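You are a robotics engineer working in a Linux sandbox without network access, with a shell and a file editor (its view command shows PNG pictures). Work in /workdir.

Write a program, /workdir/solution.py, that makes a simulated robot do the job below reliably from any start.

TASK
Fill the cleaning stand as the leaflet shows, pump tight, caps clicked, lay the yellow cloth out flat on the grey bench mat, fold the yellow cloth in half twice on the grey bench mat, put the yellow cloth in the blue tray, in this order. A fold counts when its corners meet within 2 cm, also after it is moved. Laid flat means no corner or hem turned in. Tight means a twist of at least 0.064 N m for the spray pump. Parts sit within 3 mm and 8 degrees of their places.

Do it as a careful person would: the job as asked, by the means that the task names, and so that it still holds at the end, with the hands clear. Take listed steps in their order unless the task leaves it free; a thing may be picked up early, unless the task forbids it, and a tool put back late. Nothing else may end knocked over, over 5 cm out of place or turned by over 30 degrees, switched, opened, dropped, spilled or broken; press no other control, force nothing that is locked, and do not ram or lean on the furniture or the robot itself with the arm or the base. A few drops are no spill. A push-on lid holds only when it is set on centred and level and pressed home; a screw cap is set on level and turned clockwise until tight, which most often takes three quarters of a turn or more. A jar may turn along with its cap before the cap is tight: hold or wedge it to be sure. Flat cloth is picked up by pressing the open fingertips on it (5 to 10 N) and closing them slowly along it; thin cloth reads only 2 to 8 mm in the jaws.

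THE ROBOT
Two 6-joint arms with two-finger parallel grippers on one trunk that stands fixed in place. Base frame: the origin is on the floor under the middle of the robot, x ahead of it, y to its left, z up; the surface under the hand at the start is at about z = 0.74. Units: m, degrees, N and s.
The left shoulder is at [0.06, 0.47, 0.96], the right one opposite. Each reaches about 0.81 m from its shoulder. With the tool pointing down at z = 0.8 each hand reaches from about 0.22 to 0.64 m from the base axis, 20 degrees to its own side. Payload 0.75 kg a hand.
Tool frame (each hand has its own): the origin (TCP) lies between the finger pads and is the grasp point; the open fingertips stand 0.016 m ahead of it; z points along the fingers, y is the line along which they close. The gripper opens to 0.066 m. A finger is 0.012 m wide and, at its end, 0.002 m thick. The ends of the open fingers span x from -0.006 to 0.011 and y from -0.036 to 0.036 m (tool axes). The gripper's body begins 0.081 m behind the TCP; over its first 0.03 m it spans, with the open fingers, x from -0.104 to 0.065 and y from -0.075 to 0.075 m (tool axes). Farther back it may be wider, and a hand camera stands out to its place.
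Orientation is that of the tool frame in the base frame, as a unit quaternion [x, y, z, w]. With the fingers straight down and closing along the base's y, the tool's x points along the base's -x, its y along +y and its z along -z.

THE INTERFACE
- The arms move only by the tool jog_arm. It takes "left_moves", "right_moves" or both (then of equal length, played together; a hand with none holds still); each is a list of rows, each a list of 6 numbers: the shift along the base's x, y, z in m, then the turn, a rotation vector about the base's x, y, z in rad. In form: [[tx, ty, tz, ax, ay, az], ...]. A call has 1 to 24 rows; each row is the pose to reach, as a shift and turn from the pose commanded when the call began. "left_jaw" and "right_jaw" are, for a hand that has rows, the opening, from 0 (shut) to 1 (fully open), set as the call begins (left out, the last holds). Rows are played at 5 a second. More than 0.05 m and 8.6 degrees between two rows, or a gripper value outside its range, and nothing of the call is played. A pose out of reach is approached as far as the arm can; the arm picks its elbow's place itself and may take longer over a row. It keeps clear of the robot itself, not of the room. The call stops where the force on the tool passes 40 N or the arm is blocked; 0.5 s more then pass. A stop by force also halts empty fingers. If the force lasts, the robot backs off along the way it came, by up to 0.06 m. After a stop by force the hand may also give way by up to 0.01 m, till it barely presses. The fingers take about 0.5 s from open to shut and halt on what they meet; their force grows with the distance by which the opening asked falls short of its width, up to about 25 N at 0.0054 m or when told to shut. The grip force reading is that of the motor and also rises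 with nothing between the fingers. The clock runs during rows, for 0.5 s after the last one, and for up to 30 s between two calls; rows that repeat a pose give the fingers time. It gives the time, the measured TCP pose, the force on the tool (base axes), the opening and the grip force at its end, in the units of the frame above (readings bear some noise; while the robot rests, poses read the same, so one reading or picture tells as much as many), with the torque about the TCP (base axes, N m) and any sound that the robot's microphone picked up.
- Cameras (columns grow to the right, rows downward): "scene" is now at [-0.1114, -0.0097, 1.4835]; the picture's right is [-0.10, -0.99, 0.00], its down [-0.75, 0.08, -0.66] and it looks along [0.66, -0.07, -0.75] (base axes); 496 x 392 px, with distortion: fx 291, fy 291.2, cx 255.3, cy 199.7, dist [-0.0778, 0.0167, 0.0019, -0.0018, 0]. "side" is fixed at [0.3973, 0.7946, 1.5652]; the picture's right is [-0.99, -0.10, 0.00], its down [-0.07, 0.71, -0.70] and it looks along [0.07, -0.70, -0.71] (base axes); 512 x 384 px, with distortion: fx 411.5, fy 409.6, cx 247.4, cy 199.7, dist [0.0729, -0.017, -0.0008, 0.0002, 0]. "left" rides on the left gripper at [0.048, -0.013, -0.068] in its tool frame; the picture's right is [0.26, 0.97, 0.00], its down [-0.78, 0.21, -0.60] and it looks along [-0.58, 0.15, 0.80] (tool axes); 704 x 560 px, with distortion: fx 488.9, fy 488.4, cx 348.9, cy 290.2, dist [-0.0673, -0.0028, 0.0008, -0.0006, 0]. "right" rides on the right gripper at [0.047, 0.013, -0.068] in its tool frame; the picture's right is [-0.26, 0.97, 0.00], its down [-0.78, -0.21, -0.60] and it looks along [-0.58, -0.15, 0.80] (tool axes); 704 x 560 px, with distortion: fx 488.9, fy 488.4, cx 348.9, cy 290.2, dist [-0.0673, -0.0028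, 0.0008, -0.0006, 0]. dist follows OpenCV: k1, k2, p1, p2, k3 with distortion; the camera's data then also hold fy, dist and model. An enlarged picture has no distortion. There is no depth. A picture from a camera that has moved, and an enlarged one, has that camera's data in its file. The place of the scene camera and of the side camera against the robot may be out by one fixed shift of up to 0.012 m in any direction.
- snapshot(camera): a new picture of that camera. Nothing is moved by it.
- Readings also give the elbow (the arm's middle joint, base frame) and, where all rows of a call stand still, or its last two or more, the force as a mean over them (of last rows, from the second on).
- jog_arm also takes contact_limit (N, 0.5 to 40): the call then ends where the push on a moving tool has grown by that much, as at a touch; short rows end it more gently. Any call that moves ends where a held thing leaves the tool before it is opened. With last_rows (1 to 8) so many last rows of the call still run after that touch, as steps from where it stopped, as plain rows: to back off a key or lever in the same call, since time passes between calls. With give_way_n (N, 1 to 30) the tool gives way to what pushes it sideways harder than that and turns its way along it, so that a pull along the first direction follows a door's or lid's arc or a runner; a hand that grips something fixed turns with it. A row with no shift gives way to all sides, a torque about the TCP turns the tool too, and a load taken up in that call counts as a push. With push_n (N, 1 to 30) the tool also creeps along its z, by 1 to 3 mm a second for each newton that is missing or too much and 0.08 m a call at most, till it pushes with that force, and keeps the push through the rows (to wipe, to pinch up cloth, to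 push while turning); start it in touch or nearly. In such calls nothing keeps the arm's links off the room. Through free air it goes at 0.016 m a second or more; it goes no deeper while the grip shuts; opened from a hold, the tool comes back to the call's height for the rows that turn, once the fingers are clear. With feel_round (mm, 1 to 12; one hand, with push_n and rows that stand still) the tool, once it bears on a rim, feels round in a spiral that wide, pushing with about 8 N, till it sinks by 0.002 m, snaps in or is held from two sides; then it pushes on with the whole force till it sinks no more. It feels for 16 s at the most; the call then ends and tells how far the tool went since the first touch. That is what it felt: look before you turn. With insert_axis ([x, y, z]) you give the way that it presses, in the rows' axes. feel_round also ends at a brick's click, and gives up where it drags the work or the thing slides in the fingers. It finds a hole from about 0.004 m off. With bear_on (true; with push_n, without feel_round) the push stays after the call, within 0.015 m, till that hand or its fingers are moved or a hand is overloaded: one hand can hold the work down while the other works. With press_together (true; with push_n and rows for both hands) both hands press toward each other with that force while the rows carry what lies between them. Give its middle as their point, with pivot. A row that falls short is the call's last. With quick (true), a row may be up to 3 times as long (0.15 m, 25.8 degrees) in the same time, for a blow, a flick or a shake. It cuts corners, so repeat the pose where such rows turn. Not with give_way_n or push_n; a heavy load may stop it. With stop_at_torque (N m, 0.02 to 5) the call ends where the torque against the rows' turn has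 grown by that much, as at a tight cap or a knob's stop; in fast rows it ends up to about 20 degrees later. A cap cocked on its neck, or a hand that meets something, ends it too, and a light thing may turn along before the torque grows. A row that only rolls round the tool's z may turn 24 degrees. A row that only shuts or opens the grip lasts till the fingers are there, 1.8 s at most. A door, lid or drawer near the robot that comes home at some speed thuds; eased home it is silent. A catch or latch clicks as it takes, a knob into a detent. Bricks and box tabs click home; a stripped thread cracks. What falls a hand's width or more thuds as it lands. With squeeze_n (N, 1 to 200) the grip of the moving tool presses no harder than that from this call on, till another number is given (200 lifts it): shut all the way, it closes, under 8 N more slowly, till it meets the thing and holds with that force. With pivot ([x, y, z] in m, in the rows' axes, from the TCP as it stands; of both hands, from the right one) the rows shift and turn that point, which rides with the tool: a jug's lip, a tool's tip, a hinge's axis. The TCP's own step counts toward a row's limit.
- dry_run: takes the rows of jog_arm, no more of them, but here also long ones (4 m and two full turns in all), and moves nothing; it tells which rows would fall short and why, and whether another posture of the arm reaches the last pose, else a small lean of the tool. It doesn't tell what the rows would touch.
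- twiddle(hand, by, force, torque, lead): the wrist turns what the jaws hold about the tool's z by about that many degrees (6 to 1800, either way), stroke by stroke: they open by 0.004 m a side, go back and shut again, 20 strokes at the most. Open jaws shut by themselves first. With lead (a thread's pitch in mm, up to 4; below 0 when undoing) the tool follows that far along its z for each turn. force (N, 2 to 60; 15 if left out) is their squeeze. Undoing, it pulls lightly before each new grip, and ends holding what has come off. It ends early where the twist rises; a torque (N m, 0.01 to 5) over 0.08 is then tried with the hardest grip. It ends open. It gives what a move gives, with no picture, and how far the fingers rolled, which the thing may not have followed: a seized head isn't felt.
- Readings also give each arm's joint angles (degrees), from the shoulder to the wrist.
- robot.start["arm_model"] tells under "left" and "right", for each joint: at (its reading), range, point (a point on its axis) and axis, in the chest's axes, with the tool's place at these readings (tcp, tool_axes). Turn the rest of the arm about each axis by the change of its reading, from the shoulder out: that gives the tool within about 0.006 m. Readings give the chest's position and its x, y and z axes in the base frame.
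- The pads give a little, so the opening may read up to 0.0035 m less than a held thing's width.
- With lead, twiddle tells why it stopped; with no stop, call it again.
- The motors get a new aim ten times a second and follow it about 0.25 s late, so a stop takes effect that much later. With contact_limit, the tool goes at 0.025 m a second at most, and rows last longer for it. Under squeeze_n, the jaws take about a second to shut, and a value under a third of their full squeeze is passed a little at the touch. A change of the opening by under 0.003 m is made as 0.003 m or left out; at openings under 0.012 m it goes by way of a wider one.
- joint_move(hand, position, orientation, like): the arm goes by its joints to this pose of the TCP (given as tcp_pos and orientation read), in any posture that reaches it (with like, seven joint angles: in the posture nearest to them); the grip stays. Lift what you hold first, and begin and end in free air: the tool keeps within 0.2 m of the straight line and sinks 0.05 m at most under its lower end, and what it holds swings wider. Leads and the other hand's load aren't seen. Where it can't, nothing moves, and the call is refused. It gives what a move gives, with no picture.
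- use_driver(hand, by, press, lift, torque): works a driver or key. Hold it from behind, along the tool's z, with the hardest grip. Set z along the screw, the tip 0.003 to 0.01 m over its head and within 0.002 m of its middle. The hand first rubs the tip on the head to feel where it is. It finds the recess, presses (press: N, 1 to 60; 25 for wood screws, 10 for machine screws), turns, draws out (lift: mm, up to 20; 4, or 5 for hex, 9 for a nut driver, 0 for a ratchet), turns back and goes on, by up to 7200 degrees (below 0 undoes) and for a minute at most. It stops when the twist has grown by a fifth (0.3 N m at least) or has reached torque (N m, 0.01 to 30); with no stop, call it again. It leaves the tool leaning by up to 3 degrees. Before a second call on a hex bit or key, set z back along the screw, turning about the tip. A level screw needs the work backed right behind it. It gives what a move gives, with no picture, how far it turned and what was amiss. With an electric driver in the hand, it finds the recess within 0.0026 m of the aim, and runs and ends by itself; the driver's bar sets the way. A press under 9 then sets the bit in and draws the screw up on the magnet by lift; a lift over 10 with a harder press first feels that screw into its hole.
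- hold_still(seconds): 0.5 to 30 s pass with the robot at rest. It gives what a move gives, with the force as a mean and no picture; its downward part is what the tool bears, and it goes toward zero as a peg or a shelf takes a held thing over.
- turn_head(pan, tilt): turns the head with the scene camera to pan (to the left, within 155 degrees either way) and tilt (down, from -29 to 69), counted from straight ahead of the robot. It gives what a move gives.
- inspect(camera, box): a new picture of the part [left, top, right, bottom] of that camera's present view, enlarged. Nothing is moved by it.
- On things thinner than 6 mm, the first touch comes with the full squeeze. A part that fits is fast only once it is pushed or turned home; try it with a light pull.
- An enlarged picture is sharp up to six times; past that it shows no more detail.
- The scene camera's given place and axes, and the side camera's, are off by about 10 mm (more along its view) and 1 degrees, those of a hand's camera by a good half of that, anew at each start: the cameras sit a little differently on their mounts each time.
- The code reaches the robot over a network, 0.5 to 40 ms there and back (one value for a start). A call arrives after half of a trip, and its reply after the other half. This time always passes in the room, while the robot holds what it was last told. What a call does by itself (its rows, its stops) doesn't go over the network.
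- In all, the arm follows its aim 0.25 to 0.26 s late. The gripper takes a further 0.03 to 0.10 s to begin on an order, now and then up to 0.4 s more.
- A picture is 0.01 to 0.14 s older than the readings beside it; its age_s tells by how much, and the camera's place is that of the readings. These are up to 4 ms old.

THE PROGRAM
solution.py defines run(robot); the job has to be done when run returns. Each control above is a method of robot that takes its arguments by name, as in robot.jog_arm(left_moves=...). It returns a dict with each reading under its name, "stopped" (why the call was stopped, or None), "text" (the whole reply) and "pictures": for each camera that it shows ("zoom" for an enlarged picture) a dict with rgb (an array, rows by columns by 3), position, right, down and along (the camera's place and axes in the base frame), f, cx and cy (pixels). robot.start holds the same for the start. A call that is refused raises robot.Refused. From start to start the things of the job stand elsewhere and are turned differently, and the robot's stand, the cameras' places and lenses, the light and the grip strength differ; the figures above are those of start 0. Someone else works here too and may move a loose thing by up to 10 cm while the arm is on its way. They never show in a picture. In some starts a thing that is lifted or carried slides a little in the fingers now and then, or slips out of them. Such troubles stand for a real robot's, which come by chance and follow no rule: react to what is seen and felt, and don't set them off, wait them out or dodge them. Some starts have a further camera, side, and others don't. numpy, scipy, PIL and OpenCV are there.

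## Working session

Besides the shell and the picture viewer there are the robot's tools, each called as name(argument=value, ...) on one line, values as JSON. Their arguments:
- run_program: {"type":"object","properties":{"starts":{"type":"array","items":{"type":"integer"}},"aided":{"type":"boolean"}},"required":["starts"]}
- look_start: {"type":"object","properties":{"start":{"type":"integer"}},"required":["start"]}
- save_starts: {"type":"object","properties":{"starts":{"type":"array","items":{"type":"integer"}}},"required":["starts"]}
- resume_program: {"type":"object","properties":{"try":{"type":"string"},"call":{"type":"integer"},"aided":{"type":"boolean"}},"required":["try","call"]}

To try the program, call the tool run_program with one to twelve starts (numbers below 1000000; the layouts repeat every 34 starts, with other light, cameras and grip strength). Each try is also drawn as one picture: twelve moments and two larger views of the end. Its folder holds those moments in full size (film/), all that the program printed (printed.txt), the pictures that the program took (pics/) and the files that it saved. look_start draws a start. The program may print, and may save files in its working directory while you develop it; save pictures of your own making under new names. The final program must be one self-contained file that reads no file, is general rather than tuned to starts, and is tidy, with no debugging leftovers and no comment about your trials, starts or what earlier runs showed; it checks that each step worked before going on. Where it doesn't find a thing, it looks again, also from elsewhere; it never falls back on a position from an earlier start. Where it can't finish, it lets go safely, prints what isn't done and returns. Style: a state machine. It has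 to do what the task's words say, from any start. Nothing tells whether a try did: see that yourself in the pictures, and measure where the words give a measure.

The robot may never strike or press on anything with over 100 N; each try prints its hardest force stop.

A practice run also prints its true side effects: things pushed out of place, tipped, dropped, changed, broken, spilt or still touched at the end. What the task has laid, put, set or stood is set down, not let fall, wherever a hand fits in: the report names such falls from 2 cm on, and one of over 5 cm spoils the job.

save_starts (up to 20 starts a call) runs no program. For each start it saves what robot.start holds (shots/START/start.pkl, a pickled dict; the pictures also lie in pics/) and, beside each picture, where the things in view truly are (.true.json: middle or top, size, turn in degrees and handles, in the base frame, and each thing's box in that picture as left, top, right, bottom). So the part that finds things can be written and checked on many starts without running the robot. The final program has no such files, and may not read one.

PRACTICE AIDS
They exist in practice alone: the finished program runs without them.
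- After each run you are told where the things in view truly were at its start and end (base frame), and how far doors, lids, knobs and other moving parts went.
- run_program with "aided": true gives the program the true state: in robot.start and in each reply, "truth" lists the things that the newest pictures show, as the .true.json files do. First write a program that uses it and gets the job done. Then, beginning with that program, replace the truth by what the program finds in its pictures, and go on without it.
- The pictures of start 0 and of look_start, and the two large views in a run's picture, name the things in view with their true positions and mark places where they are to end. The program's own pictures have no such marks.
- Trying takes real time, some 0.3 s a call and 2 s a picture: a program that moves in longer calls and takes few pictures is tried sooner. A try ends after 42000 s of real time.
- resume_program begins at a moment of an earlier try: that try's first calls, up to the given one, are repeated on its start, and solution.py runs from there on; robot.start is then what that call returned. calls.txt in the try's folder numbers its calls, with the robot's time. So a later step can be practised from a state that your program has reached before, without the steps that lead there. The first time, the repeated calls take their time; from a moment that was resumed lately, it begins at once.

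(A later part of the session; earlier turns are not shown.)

```bash
cd /workdir/dev; cat t_cplan.py; cat ../parts/p72_mover.py; cat ../parts/p20_body.py; sed -n 1,66p ../parts/p10_kin.py; cat e_common.py
```

```text
"""cloth planning on all layouts from true corners"""
from t_plan import *
np.set_printoptions(precision=2,suppress=True,linewidth=200)
sol.note=lambda *a:None
class C:
    def __init__(s,p,e1,e2): s.place=at_height(p,0.743); s.edges=np.array([unit(at_height(e1,0)),unit(at_height(e2,0))]); s.inward=unit(s.edges.sum(0)); s.quality=1
class O:
    def __init__(s,q): s.q=q
    def quad(s): return s.q
class Stop(Exception): pass
class FakeCell:
    class calibration:
        joints_for=staticmethod(inverse)
def tilt(P): return '%d'%round(angle_between(P.R[:,2],-UP)/DEG)
def yt(x): return '%d/%s'%(round(bearing(-x.tool.R[:,0])/DEG),tilt(x.tool))
def stop(*a): raise Stop
for s in (map(int,sys.argv[1:]) if len(sys.argv)>1 else range(34)):
    b,tr=layout(s); T=truth(s); t0=time.time(); b.cell=FakeCell
    for n in MOUNTS: b.things[n].pose=seat_of(n,b.things[MOUNTS[n][0]])
    F=Folder(b); pl=F.work_place(); out='%2d %.2f %.2f pl %.3f %+.3f '%(s,*tr[:2],pl[0],pl[1]-tr[1])
    c=np.array(T['yellow cloth']['own_corners']); a=unit(at_height(c[2]-c[3],0)); n=np.cross(UP,a)
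    c3,c2=C(c[3],a,n),C(c[2],n,-a)
    try: p,w=F.plan_hang(pl,c3,c2); out+='|h'
    except Trouble as e: out+='|nohang '+str(e)[4:16]
    for st in (0,1):
        try: p,w=cheapest(F.plan_drag,[(h,pl,c3,st) for h in HANDS])
        except Trouble as e: out+='|nodrag%d'%st
    X,Y=AHEAD,LEFT; q=np.array([pl+Y*0.15,pl-Y*0.15,pl-Y*0.15+X*0.3,pl+Y*0.15+X*0.3])
    try:
        p,w=F.plan_hang(pl,C(q[0],-Y,X),C(q[1],X,Y))
        w=F.plan_lay(p,pl,0.135,0); out+=' lay %.2f '%((w[0]['left']*TIP).p[0]-pl[0])+tilt(w[0]['left'])
        for half in (0.103,0.152): F.level_with(p,pl,half,0,0.15,HANGING+0.055)
        for st in TRAIL: F.posed({'right':p['right']},{'right':pl+st})
    except Trouble as e: out+='|noagain '+str(e)
    try:
        p,w,e=F.plan_first_fold(q); u=unit(e[1]-e[0]); v=np.cross(UP,u)
        out+=' |f1 '+' '.join(yt(x) for x in p.values())+' y%.2f th%d max %d %d '%((e[0]+v*0.075)[1],round(bearing(u)/DEG),*[max(int(tilt(x[h])) for x in w) for h in HANDS])+'rel '+','.join(tilt(x) for x in F.posed(p,{'left':e[0]+u*0.016+v*0.032+UP*0.017,'right':e[1]-u*0.016+v*0.032+UP*0.017},wrap(bearing(u)+np.pi/2)).values())
        q=np.array([e[0]+v*0.15,e[0],e[1],e[1]+v*0.15])
        p,w,e=F.plan_second_fold(q); out+=' |f2 '+' '.join(yt(x) for x in p.values())+' g%.0f'%(F.arms_gap({h:x.tool for h,x in p.items()},0.045)*1e3)
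        for bk in (0.11,0.05,0): P=F.short_of(p,e,bk,0); out+=' '+','.join('%d'%round(np.arcsin(-x.R[:,2]@u)/DEG) for x in P.values())
        q=np.array([e[0]-u*0.15,e[1]-u*0.15,e[1],e[0]]); F.peek=stop; F.open_sides=[-v,u]
        F.stow(O(q))
    except Stop: out+='|stow'
    except Trouble as e: out+=' !'+str(e)
    print(out,'%.1fs'%(time.time()-t0),flush=True)
class Mover:
    """Takes the hands through free air."""

    def __init__(self, bench):
        self.bench, self.cell, self.planner = bench, bench.cell, Planner(bench)

    def travel(self, goals, width=None, load=None):
        """Go to a pose for each hand, on a clear route; load is the grip on a part that comes along."""
        arms, paths = self.cell.arms, {}
        for hand, goal in goals.items():
            legs = self.planner.route(hand, arms[hand].pose, goal, max(arms[hand].width, width or 0), load)
            paths[hand] = [pose for leg in legs for pose in leg + leg[-1:]][:-1]
        self.cell.follow(paths, None if width is None else dict.fromkeys(goals, width))
        for hand, goal in goals.items():
            if length(arms[hand].pose.p - goal.p) > 0.009:
                self.cell.anchor(hand, goal)
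            if length(arms[hand].pose.p - goal.p) > 0.014:
                raise Trouble(f"the {hand} hand falls short")

    def park(self, hands=HANDS):
        away = {hand: PARKED[hand] for hand in hands if length(self.cell.arms[hand].pose.p - PARKED[hand].p) > 0.03}
        if away:
            self.travel(away)

    def withdraw(self, hand):
        """Open the fingers and take the hand up and away, from wherever it has come to a stop."""
        arm = self.cell.arms[hand]
        if length(arm.pose.p - PARKED[hand].p) > 0.03:
            if arm.width < 0.055:
                self.cell.grip({hand: arm.width + 0.012}, 2, squeeze_n=200)
            back = arm.pose * HOVER
            rise = UP * max(0, TABLE + 0.15 - arm.pose.p[2])
            high = pulled_in(hand, back.shifted(rise + 0.03 * unit(at_height(PARKED[hand].p - back.p, 0))))
            self.cell.play({hand: arm.aims_along(straight(hand, arm.pose, back, 0.012) + straight(hand, back, high, 0.025))})
            self.cell.anchor(hand, high)
            try:
                self.park([hand])
            except Trouble:
                self.cell.anchor(hand, PARKED[hand])


# ---------------------------------------------------------------- the gripper's bulk

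# Sections through a finger: z, least and greatest x, thickness, and how far out it stands when the gripper is shut.
FINGER_SECTIONS = np.array([[16.3, -2, 9, 2, 0], [-10, -11.5, 13, 14.5, 0], [-45, -24, 21, 26, 36], [-77, -22, 18, 22, 36]]) * MM
GRIPPER_BOXES = np.array([[[-28, 28], [-75, 75], [-108, -77]], [[-108, -28], [-22, 22], [-135, -98]],
                          [[28, 66], [-27, 27], [-92, -67]], [[-38, 38], [-38, 38], [-228, -108]]]) * MM
PLATFORM_EDGE = np.array([0.178, 0.862])  # x and z of the upper front edge of the robot's body
FINGERTIP = np.array([0.0035, 0.0, 0.016])


def finger_pieces(width):
    """Both fingers as lists of eight corners, in the tool's axes."""
    return [np.array([[x, side * y, z] for z, *xs, thick, shut in FINGER_SECTIONS[k:k + 2] for x in xs
                      for y in (width / 2, max(width / 2 + thick, shut))]) for k in range(3) for side in (-1, 1)]


def body_pieces():
    return [np.array(list(itertools.product(*box))) for box in GRIPPER_BOXES]


def skin(corners, spacing):
    """Points all over the surface of a piece with eight corners."""
    cube = corners.reshape(2, 2, 2, 3)
    shares = [np.linspace(0, 1, int(length(np.diff(cube, axis=k)).max() / spacing) + 2) for k in range(3)]
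    grid = np.stack(np.meshgrid(*shares, indexing="ij"), -1).reshape(-1, 3)
    grid = grid[((grid == 0) | (grid == 1)).any(1)]
    weights = np.stack([1 - grid, grid], -1)
    return np.einsum("ni,nj,nk,ijkc->nc", weights[:, 0], weights[:, 1], weights[:, 2], cube)


BODY_SKIN = np.concatenate([skin(piece, 0.02) for piece in body_pieces()])
FINGER_SKIN = np.concatenate([skin(piece, 0.007 + 0.002 * k) for k, piece in enumerate(finger_pieces(JAW_SPAN))])


def finger_skin(width):
    return FINGER_SKIN + np.outer(np.sign(FINGER_SKIN[:, 1]), [0, (width - JAW_SPAN) / 2, 0])


def link_piece(start, end, radius):
    first, second = across(unit(end - start))
    return np.array([p + radius * (a * first + b * second) for p in (start, end) for a in (-1, 1) for b in (-1, 1)])


FOREARM_SKIN = skin(link_piece(np.zeros(3), UP * FOREARM, 0.034), 0.05)


def arm_pieces(hand, q, width):
    """The fingers, the gripper's body, the forearm and the upper arm, in base axes."""
    elbow, wrist, tool, _ = chain(hand, q)
    return ([tool.world(piece) for piece in finger_pieces(width) + body_pieces()]
            + [link_piece(elbow, wrist, 0.036), link_piece(SHOULDER[hand], elbow, 0.05)])


def arm_skin(hand, pose, width):
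    """Points on the fingers, then on the gripper's body and the forearm, with the tool at this pose."""
    elbow, wrist, _, _ = chain(hand, inverse(hand, pose))
    return np.r_[pose.world(np.r_[finger_skin(width), BODY_SKIN]), Pose(wrist, frame_along(elbow - wrist)).world(FOREARM_SKIN)]


def hide_pieces(view, pieces):
    """Mark the pixels that these convex pieces cover."""
    cover = np.zeros(view.hidden.shape, np.uint8)
    for piece in pieces:
        local = view.pose.local(skin(piece, 0.03))
        local = local[unit(local)[:, 2] > 0.25]
        if len(local) > 2:
            cv2.fillConvexPoly(cover, cv2.convexHull(np.rint(view.project(view.pose.world(local))).astype(np.int32)), 1)
    view.hidden = cv2.dilate(cover, np.ones((5, 5), np.uint8)) > 0


def within_reach(hand, pose, bend=16 * DEG):
    """Whether the joints can take the tool there, with some room to their limits."""
    q = inverse(hand, pose)
    return (q[1] < 79 * DEG and bend < q[2] < 136 * DEG and abs(q[3]) < 150 * DEG
            and 10 * DEG < q[4] < 120 * DEG and abs(q[5]) < 166 * DEG)


def fingertip_drop(R, width):
    """How far the fingertips reach below the TCP."""
    return -(np.concatenate(finger_pieces(width)[:2]) @ R[2]).min()


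# ---------------------------------------------------------------- the arms' build

SHOULDER = {"left": np.array([0.06, 0.47, 0.96]), "right": np.array([0.06, -0.47, 0.96])}
UPPER_ARM, FOREARM, WRIST_TO_TCP = 0.30585, 0.3, 0.2
ELBOW_CRANK = 11.23 * DEG
JAW_SPAN = 0.066
CAMERA_MOUNT = {
    "left": Pose([0.0476, -0.0126, -0.0685], turn(np.array([-31.15, -23.96, 72.43]) * DEG)),
    "right": Pose([0.0476, 0.0126, -0.0683], turn(np.array([-25.63, -33.39, 100.81]) * DEG)),
}


def chain(hand, q):
    """The elbow, the wrist, the tool's pose and the joints' axes at the joint angles q."""
    waist = rot_z(q[0])
    upper = waist @ rot_y(q[1])
    fore = upper @ rot_y(q[2])
    rolled = fore @ rot_z(q[3])
    tool = rolled @ rot_y(q[4]) @ rot_z(q[5])
    elbow = SHOULDER[hand] + upper[:, 2] * UPPER_ARM
    wrist = elbow + fore[:, 2] * FOREARM
    axes = np.array([UP, waist[:, 1], waist[:, 1], fore[:, 2], rolled[:, 1], tool[:, 2]])
    return elbow, wrist, Pose(wrist + tool[:, 2] * WRIST_TO_TCP, tool), axes


def forward(hand, q):
    return chain(hand, q)[2]


def jacobian(hand, q):
    elbow, wrist, tool, axes = chain(hand, q)
    pivots = np.array([SHOULDER[hand], SHOULDER[hand], elbow, wrist, wrist, wrist])
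    return np.r_[np.cross(axes, tool.p - pivots).T, axes.T]


def inverse(hand, pose):
    """Joint angles for a tool pose, elbow up; the arm is straight where it falls short."""
    to_wrist = pose.p - pose.R[:, 2] * WRIST_TO_TCP - SHOULDER[hand]
    cosine = (to_wrist @ to_wrist - UPPER_ARM ** 2 - FOREARM ** 2) / (2 * UPPER_ARM * FOREARM)
    elbow = np.arccos(min(1.0, max(-1.0, cosine)))
    waist = bearing(to_wrist)
    shoulder = (np.arctan2(np.hypot(*to_wrist[:2]), to_wrist[2])
                - np.arctan2(FOREARM * np.sin(elbow), UPPER_ARM + FOREARM * np.cos(elbow)))
    m = (rot_z(waist) @ rot_y(shoulder + elbow)).T @ pose.R
    return np.array([waist, shoulder, elbow, np.arctan2(m[1, 2], m[0, 2]),
                     np.arccos(min(1.0, max(-1.0, m[2, 2]))), np.arctan2(m[2, 1], -m[2, 0])])


def readings_of(hand, q):
    """The joint angles as the robot counts them."""
    side = -1 if hand == "left" else 1
    return np.array([side * q[0], q[1] - ELBOW_CRANK, 0, q[2] + ELBOW_CRANK, side * q[3], q[4], side * q[5]]) / DEG


def read_joints(hand, reply):
    """The motors' angles, from the joint readings and the tool pose reading together."""
    a = np.array(reply[hand + "_joint angles"]) * DEG
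    side = -1 if hand == "left" else 1
    q = np.array([side * a[0], a[1] + ELBOW_CRANK, a[3] - ELBOW_CRANK, side * a[4], a[5], side * a[6]])
    read = Pose(reply[hand + "_tcp_pos"], Rotation.from_quat(reply[hand + "_orientation"]).as_matrix())
    weights = np.repeat([1 / (0.25 * MM), 1 / (0.06 * DEG)], 3)
    rows = np.r_[jacobian(hand, q) * weights[:, None], np.eye(6) / (0.03 * DEG)]
    misses = np.r_[forward(hand, q).offset_to(read) * weights, np.zeros(6)]
    return q + np.linalg.lstsq(rows, misses, rcond=None)[0]


import os
S=int(os.getcwd().split('start')[-1])
def rep(c,h,tag='',goal=None):
    a=c.arms[h]; m=(goal or a.pose).offset_to(a.pose)
    note(tag,'p',a.pose.p*1e3,'err',m[:3]*1e3,m[3:]/DEG,'lag',(a.aim-a.q)/DEG,'F',TAP.last.get(h+'_contact_force'),'T',TAP.last.get(h+'_wrist_torque'),'w',a.width)
def begin(robot):
    c=Cell(robot); b=Bench(c)
    for h in HANDS: c.anchor(h,PARKED[h])
    b.survey(); v=c.calibration.values
    note('cal',v[:6]/DEG,v[6:9]/MM,v[12:18]/DEG,v[18:21]/MM,v[24:27]/MM,v[27:]/DEG)
    pickle.dump(v,open('cal.pkl','wb')); save(b)
    for n,t in b.things.items():
        if n in robot.truth and n in PARTS: note('found',n,(t.point(t.shape.height/2)-robot.truth[n]['centre'])*1e3)
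    note('missing',set(PARTS)-set(b.things))
    return c,b
def save(b):
    os.makedirs('state',exist_ok=True)
    pickle.dump(dict(things={n:(t.pose.p,t.pose.R) for n,t in b.things.items()},mounted=b.mounted,mat=b.mat,heap=b.heap,cal=b.cell.calibration.values),open('state/%04d.pkl'%TAP.n,'wb'))
def shape_of(n): return PARTS[n].shape if n in PARTS else FIXTURES[n][0] if n in FIXTURES else POST if n=='post' else LEAFLET
def restore(b,f):
    d=pickle.load(open(f,'rb')); b.things={n:Thing(shape_of(n),Pose(*v)) for n,v in d['things'].items()}; b.mounted=d['mounted']; b.mat=d['mat']; b.heap=d['heap']
    if b.cell: b.cell.calibration.values[:]=d['cal']
def tru(n):
    t=TAP.truth.get(n); return t and (t['centre'],t['tilt'],t['yaw'],t['foot_top_z'])
```

```bash
cd /workdir; sed -n 1,125p parts/p00_base.py; cat dev/harness.py; sed -n 360,368p runs/024_start46/calls.txt | cut -c1-200; grep -n "^\[36[2-9] " runs/024_start46/notes.txt | cut -c1-160; ls runs/024_start46/state
```

```text
"""Fill the cleaning stand, then flatten, fold and put away the yellow cloth.

The program calibrates both arms and the cameras against each other, finds every thing by
fitting its shape to the pictures, and works through the job as a state machine in which
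each state checks its own result. Lengths are in metres, angles in radians.
"""
import itertools
from collections import Counter
from contextlib import suppress

import cv2
import numpy as np
from scipy import ndimage
from scipy.optimize import least_squares
from scipy.spatial import cKDTree
from scipy.spatial.transform import Rotation

MM = 1e-3
DEG = np.pi / 180
UP = np.array([0.0, 0.0, 1.0])
TABLE = 0.74
HANDS = ("left", "right")


class Trouble(Exception):
    """A step did not work out; the state machine looks again and retries it."""


def note(*words):
    """Report progress."""
    print(*words)


def probe(*words):
    pass


# ---------------------------------------------------------------- geometry

def unit(v):
    v = np.asarray(v, float)
    return v / np.maximum(np.linalg.norm(v, axis=-1, keepdims=True), 1e-12)


def length(v):
    return np.linalg.norm(v, axis=-1)


def wrap(angle):
    return (angle + np.pi) % (2 * np.pi) - np.pi


def heading(angle):
    return np.array([np.cos(angle), np.sin(angle), 0.0])


def bearing(v):
    return np.arctan2(v[1], v[0])


def at_height(point, z):
    return np.array([point[0], point[1], z])


def rot_y(a):
    c, s = np.cos(a), np.sin(a)
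    return np.array([[c, 0, s], [0, 1, 0], [-s, 0, c]])


def rot_z(a):
    c, s = np.cos(a), np.sin(a)
    return np.array([[c, -s, 0], [s, c, 0], [0, 0, 1]])


def turn(rotvec):
    return cv2.Rodrigues(np.asarray(rotvec, float))[0]


def rotvec_of(matrix):
    return Rotation.from_matrix(matrix).as_rotvec()


def turn_between(a, b):
    """The shortest rotation that takes direction a to direction b."""
    axis = np.cross(a, b)
    return turn(unit(axis) * np.arctan2(length(axis), np.dot(a, b)))


def angle_between(a, b):
    return np.arctan2(length(np.cross(a, b)), np.dot(a, b))


def across(axis):
    """Two unit vectors at right angles to the axis and to each other."""
    first = unit(np.cross(axis, UP if abs(axis[2]) < 0.9 else [1.0, 0.0, 0.0]))
    return first, np.cross(axis, first)


def frame_along(way):
    return np.c_[(*across(unit(way)), unit(way))]


def tool_down(yaw, tilt=0.0):
    """Fingers down, leaning by tilt toward the heading yaw, along which the camera looks."""
    return rot_z(yaw) @ rot_y(-tilt) @ np.diag([-1.0, 1.0, -1.0])


class Pose:
    """A place p and the axes R, as columns."""

    def __init__(self, p, R):
        self.p = np.array(p, float)
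        self.R = np.array(R, float)

    def __mul__(self, other):
        return Pose(self.p + self.R @ other.p, self.R @ other.R)

    def inverse(self):
        return Pose(-self.R.T @ self.p, self.R.T)

    def world(self, points):
        return np.asarray(points) @ self.R.T + self.p

    def local(self, points):
        return (np.asarray(points) - self.p) @ self.R
"""Dev wrapper: logs calls and notes; used as solution.py's helper."""
import pickle,time,re,os,sys,traceback
import numpy as np
np.set_printoptions(precision=2,suppress=True,linewidth=220)
class Tap:
    def __init__(s,robot):
        s.r=robot; s.Refused=robot.Refused; s.start=robot.start; s.n=0; s.t=0; s.f=open('log.pkl','wb'); s.txt=open('notes.txt','w'); s.truth={}; s.t0=time.time(); s.npic=0; s.tag=''
        s.keep('start',{},robot.start)
    def keep(s,name,k,r):
        for t in r.get('truth',[]): s.truth[t['name']]=t
        s.t=r.get('t',s.t); s.last=r
        e={a:b for a,b in r.items() if a!='pictures'}; e['pics']={c:{a:b for a,b in p.items() if a!='rgb'} for c,p in r['pictures'].items()}; e['n']=s.n; e['args']=k
        if name!='start':
            import cv2
            for c,p in r['pictures'].items():
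                os.makedirs('img',exist_ok=True); cv2.imwrite('img/%04d.png'%s.n,p['rgb'][...,::-1],[cv2.IMWRITE_PNG_COMPRESSION,1])
        pickle.dump((name,e),s.f); s.f.flush()
        extra=[l for l in r.get('text','').split('\n') if not re.match(r"(t:|left[_ ]|right[_ ]|chest |head pan|taken|[\d.]+ times|truth)",l) and l.strip()]
        if name!='start' and (extra or r.get('stopped')): s.note('  <',name,r.get('stopped') or '','|',' / '.join(extra)[:300])
    def __getattr__(s,name):
        def f(**k):
            try: r=getattr(s.r,name)(**k)
            except s.Refused as e: s.note('  < REFUSED',name,e); raise
            s.n+=1; s.keep(name,k,r); return r
        return f
    def note(s,*w): print('[%d %.0fs]'%(s.n,s.t),*w,file=s.txt,flush=True)
    def end(s): s.note('END wall %.0f cpu %.0f'%(time.time()-s.t0,time.process_time()))
def read_log(run):
    f=open(run+'/log.pkl','rb'); L=[]
    while True:
        try: L.append(pickle.load(f))
        except Exception: return L
360 449.9 s snapshot
361 454.1 s jog_arm
362 454.1 s snapshot
363 454.2 s inspect
364 454.3 s inspect
365 457.9 s jog_arm
366 457.9 s snapshot
367 460.9 s jog_arm
368 463.7 s jog_arm
298:[363 454s]   TRUE judge open 0.27 top 0.769 [ 482 -147  769  498 -145  743  501 -150  748  501 -144  759] d01 12 23 30 02 13 [31  8 13 22 28 16]
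299:[363 454s]   SHAPE [147.39 147.7  140.43 133.34] [196.04 205.82] fill 1.015 area 0.228 [np.float64(0.4), np.float64(0.7), np.float64(1.0), np.float64(0.9)]
300:[367 461s]   no look 130 the move was stopped: a pose was out of reach
301:[368 464s]   no look 170 the move was stopped: a pose was out of reach
0025.pkl
0039.pkl
0065.pkl
0094.pkl
0169.pkl
0184.pkl
0195.pkl
0209.pkl
0223.pkl
0237.pkl
0248.pkl
0262.pkl
0268.pkl
0300.pkl
0332.pkl
0363.pkl
0392.pkl
0423.pkl
0458.pkl
0491.pkl
0522.pkl
0556.pkl
0587.pkl
0621.pkl
```

```bash
cd /workdir/dev; cat > e_res.py <<'EOF'
exec(open('/workdir/dev/e_common.py').read())
exec(open('/workdir/dev/e_probe.py').read())
def resumed(robot,run,n):
    global JOB
    pics={c:robot.snapshot(camera=c) for c in ('left','right','scene')}
    robot.start=dict(robot.hold_still(seconds=0.5),pictures={c:r['pictures'][c] for c,r in pics.items()})
    JOB=J=Job(robot); d='/workdir/runs/'+run; v=pickle.load(open(d+'/cal.pkl','rb')); pickle.dump(v,open('cal.pkl','wb'))
    restore(J.bench,d+'/state/%04d.pkl'%n); J.cell.calibration.rise=v[30:].sum()
    for h in HANDS: J.cell.anchor(h,PARKED[h])
    return J
def stack(tag,F,order=None):
    C=np.array(TAP.truth['yellow cloth']['own_corners']); o=np.argsort(C[:,2]) if order is None else order
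    A=np.array([F.open_sides[1],F.open_sides[0]])*1e3; tip=F.tip('right').p
    print(tag,'B',(C[o[0]]*1e3).round(),'TIO-B',((C[o[1:]]-C[o[0]])@A.T).round().ravel(),'z',(C[o,2]*1e3-740).round(),'max %.0f'%(length((C[:,None]-C[None])[...,:2]).max()*1e3),'tip-B',((tip-C[o[0]])@A.T).round(),'%.0f'%(tip[2]*1e3-740),'tray',TAP.truth.get('blue tray',{}).get('centre'))
    return o
EOF
cat > e15.py <<'EOF'
exec(open('/workdir/dev/e_res.py').read())
def exp(robot):
    J=resumed(robot,'024_start46',363); F=J.folder; J.folds_made=2
    out=F.look(4); q=out.quad(); F.open_sides=[unit(q[2]-q[3]),unit(q[2]-q[1])]; side,way=F.open_sides; o=stack('start',F)
    R=tool_down(bearing(way)); face=Pose([0.009,0,0.016],np.eye(3)).inverse()
    at=lambda p:Pose(p,R)*face
    F.travel({'right':at(at_height(q[2],TABLE))*PEEK},JAW_SPAN)
    (c,),hems=square_corners([Outline(J.cell.view('right'),4)],q[2][None],[-unit(side+way)],0.025,0.05); print('corner',c*1e3,hems,q[2]*1e3)
    P=at_height(c-side*0.011,TABLE+0.003)
    J.cell.move('right',at(P+way*0.014+UP*0.04),0.03,0.008); J.cell.move('right',at(P+way*0.014),0.008); stack('down',F,o)
    for depth in (0.008,0.014,0.02):
        J.cell.move('right',at(P-way*depth),0.004); stack('in %.0f'%(depth*1e3),F,o); J.cell.view('right')
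        J.cell.move('right',at(P+way*0.008),0.006); stack('  out',F,o)
    J.cell.move('right',at(P+way*0.014+UP*0.07),0.03,JAW_SPAN); J.cell.view('right')
    out=F.look(4); stack('judge',F,o)
    J.bench.find_again('tray'); F.stow(out); F.look(4); stack('stowed',F,o)
EOF
python3 mk.py e15.py; python3 -c "import ast;ast.parse(open('/workdir/solution.py').read())"; grep -n "def find_again" -A14 ../parts/p65_bench.py; grep -n "TRAY\b\|\"tray\"" ../parts/p55_things.py
```

```text
115:    def find_again(self, name):
116-        """Search for a thing round its last place; where it is hidden or found about there, it counts as unmoved."""
117-        known = self.things[name]
118-        found = self.locate(name, [self.cell.view("scene", known.pose.p, 0.25)])
119-        if not found or length(self.things[name].pose.p - known.pose.p) < 0.008:
120-            self.things[name] = known
121-
122-    def forget(self, name):
123-        self.things.pop(name, None)
124-        self.mounted.discard(name)
125-        for rider in [rider for rider in self.mounted if MOUNTS[rider][0] == name]:
126-            self.forget(rider)
127-
128-    def on_seat(self, name, seat, more_views=()):
129-        """The part, as the cameras see it on or about its seat, and the share of its edges that show."""
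123:    "tray": (Tray((210, 210, 22), 14, spacing=6),
```

resume_program(try="024_start46", call=363, aided=true)

```text
start 46: the program ran to its end; ended at 510 s after 51 calls; force stops 0; side effects: none; picture: runs/025_start46/film.png
truly, at the start (base frame, m): spray bottle middle [0.432, 0.164, 0.781], turned -13.0 degrees; swab tube middle [0.383, 0.247, 0.778], turned 16.0 degrees; dust blower middle [0.494, 0.398, 0.799], turned 65.0 degrees; dust brush middle [0.334, 0.392, 0.799], turned -93.0 degrees; spray pump middle [0.323, 0.472, 0.753], turned -172.0 degrees; blue cap middle [0.367, 0.027, 0.751], turned -52.0 degrees; green cap middle [0.313, 0.225, 0.748], turned 77.0 degrees; yellow cloth middle [0.511, -0.025, 0.757], its own corners [[0.452, 0.056, 0.743], [0.543, -0.018, 0.743], [0.647, -0.096, 0.743], [0.405, -0.099, 0.743]], 36% lying open; grey bench mat top [0.595, 0.03, 0.74], turned -90.0 degrees; care tray top [0.445, -0.282, 0.744], turned -90.0 degrees; drilled block middle [0.332, 0.362, 0.772], turned -93.0 degrees; blue tray middle [0.445, -0.282, 0.751], turned -90.0 degrees; leaflet middle [0.717, 0.182, 0.873], turned -80.0 degrees
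truly, at the end (base frame, m): spray bottle middle [0.549, 0.357, 0.786], turned 25.0 degrees; swab tube middle [0.549, 0.273, 0.783], turned -43.0 degrees; dust blower middle [0.549, 0.227, 0.804], turned -7.0 degrees; dust brush middle [0.549, 0.309, 0.8], turned -140.0 degrees; spray pump middle [0.549, 0.357, 0.803], turned -109.0 degrees; blue cap middle [0.549, 0.357, 0.841], turned 0.0 degrees; green cap middle [0.549, 0.273, 0.819], turned 61.0 degrees; yellow cloth middle [0.445, -0.274, 0.756], its own corners [[0.497, -0.353, 0.773], [0.508, -0.34, 0.747], [0.517, -0.348, 0.755], [0.515, -0.346, 0.765]], 26% lying open; grey bench mat top [0.595, 0.03, 0.74], turned -90.0 degrees; care tray top [0.444, -0.285, 0.744], turned -91.0 degrees; phone frame middle [0.345, 0.645, 0.756], turned -90.0 degrees; drilled block middle [0.332, 0.362, 0.772], turned -93.0 degrees; glass back middle [0.45, 0.645, 0.753], turned -90.0 degrees; large parts board middle [0.463, 0.645, 0.746], turned -90.0 degrees; thumb nut middle [0.385, 0.807, 0.751], turned -90.0 degrees; blue tray middle [0.444, -0.285, 0.751], turned -91.0 degrees
start B [ 498. -145.  743.] TIO-B [  3.   5.   3.  -1. -16.   1.] z [ 3.  8. 19. 29.] max 19 tip-B [-289.  358.] 293 tray [0.445, -0.282, 0.751]
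corner [ 500.03 -146.    756.  ] 2 [ 496.24 -140.13  756.  ]
down B [ 498. -145.  743.] TIO-B [  3.   5.   3.  -1. -16.   1.] z [ 3.  8. 19. 29.] max 19 tip-B [20. -8.] 1 tray [0.445, -0.282, 0.751]
in 8 B [ 487. -144.  743.] TIO-B [ -1.   5.  -4.  -2. -18.  -1.] z [ 3.  9. 18. 46.] max 18 tip-B [10. -9.] 1 tray [0.445, -0.282, 0.751]
  out B [ 495. -146.  743.] TIO-B [  1.   4.   1.  -3. -16.   1.] z [ 3.  9. 19. 33.] max 18 tip-B [ 18. -10.] 2 tray [0.445, -0.282, 0.751]
in 14 B [ 481. -145.  744.] TIO-B [ -1.   4.  -2.  -2. -17.  -1.] z [ 4.  9. 18. 47.] max 17 tip-B [11. -8.] 1 tray [0.445, -0.282, 0.751]
  out B [ 491. -146.  743.] TIO-B [  1.   5.   1.  -2. -17.   3.] z [ 3.  9. 19. 32.] max 19 tip-B [ 22. -10.] 1 tray [0.445, -0.282, 0.751]
in 20 B [ 475. -146.  744.] TIO-B [ -1.   5.  -3.  -2. -18.   1.] z [ 4. 10. 17. 47.] max 18 tip-B [11. -9.] 1 tray [0.445, -0.282, 0.751]
  out B [ 484. -148.  743.] TIO-B [  1.   5.   0.  -1. -18.   3.] z [ 3.  9. 19. 33.] max 19 tip-B [ 29. -12.] 2 tray [0.445, -0.282, 0.751]
judge B [ 484. -148.  743.] TIO-B [  1.   5.   0.  -1. -18.   3.] z [ 3.  9. 19. 33.] max 19 tip-B [-275.  355.] 295 tray [0.444, -0.285, 0.751]
stowed B [ 508. -340.  747.] TIO-B [  7.  10.   6.   7. -14.  10.] z [ 7. 15. 25. 33.] max 21 tip-B [-304.  121.] 295 tray [0.444, -0.285, 0.751]
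```

```bash
cd /workdir; ls; wc -l parts/*
```

```text
dev
out
parts
parts_013
parts_014
parts_015
parts_016
parts_017
parts_020
parts_021
parts_024
pics
runs
shots
solution.py
start0
   210 parts/p00_base.py
    66 parts/p10_kin.py
    82 parts/p20_body.py
   179 parts/p30_calib.py
    61 parts/p31_fingers.py
   205 parts/p40_arm.py
   258 parts/p50_shapes.py
   151 parts/p55_things.py
   192 parts/p60_see.py
   212 parts/p65_bench.py
   149 parts/p70_plan.py
    41 parts/p72_mover.py
   364 parts/p75_stand.py
   121 parts/p80_outline.py
   609 parts/p85_cloth.py
   206 parts/p90_job.py
  3106 total
```

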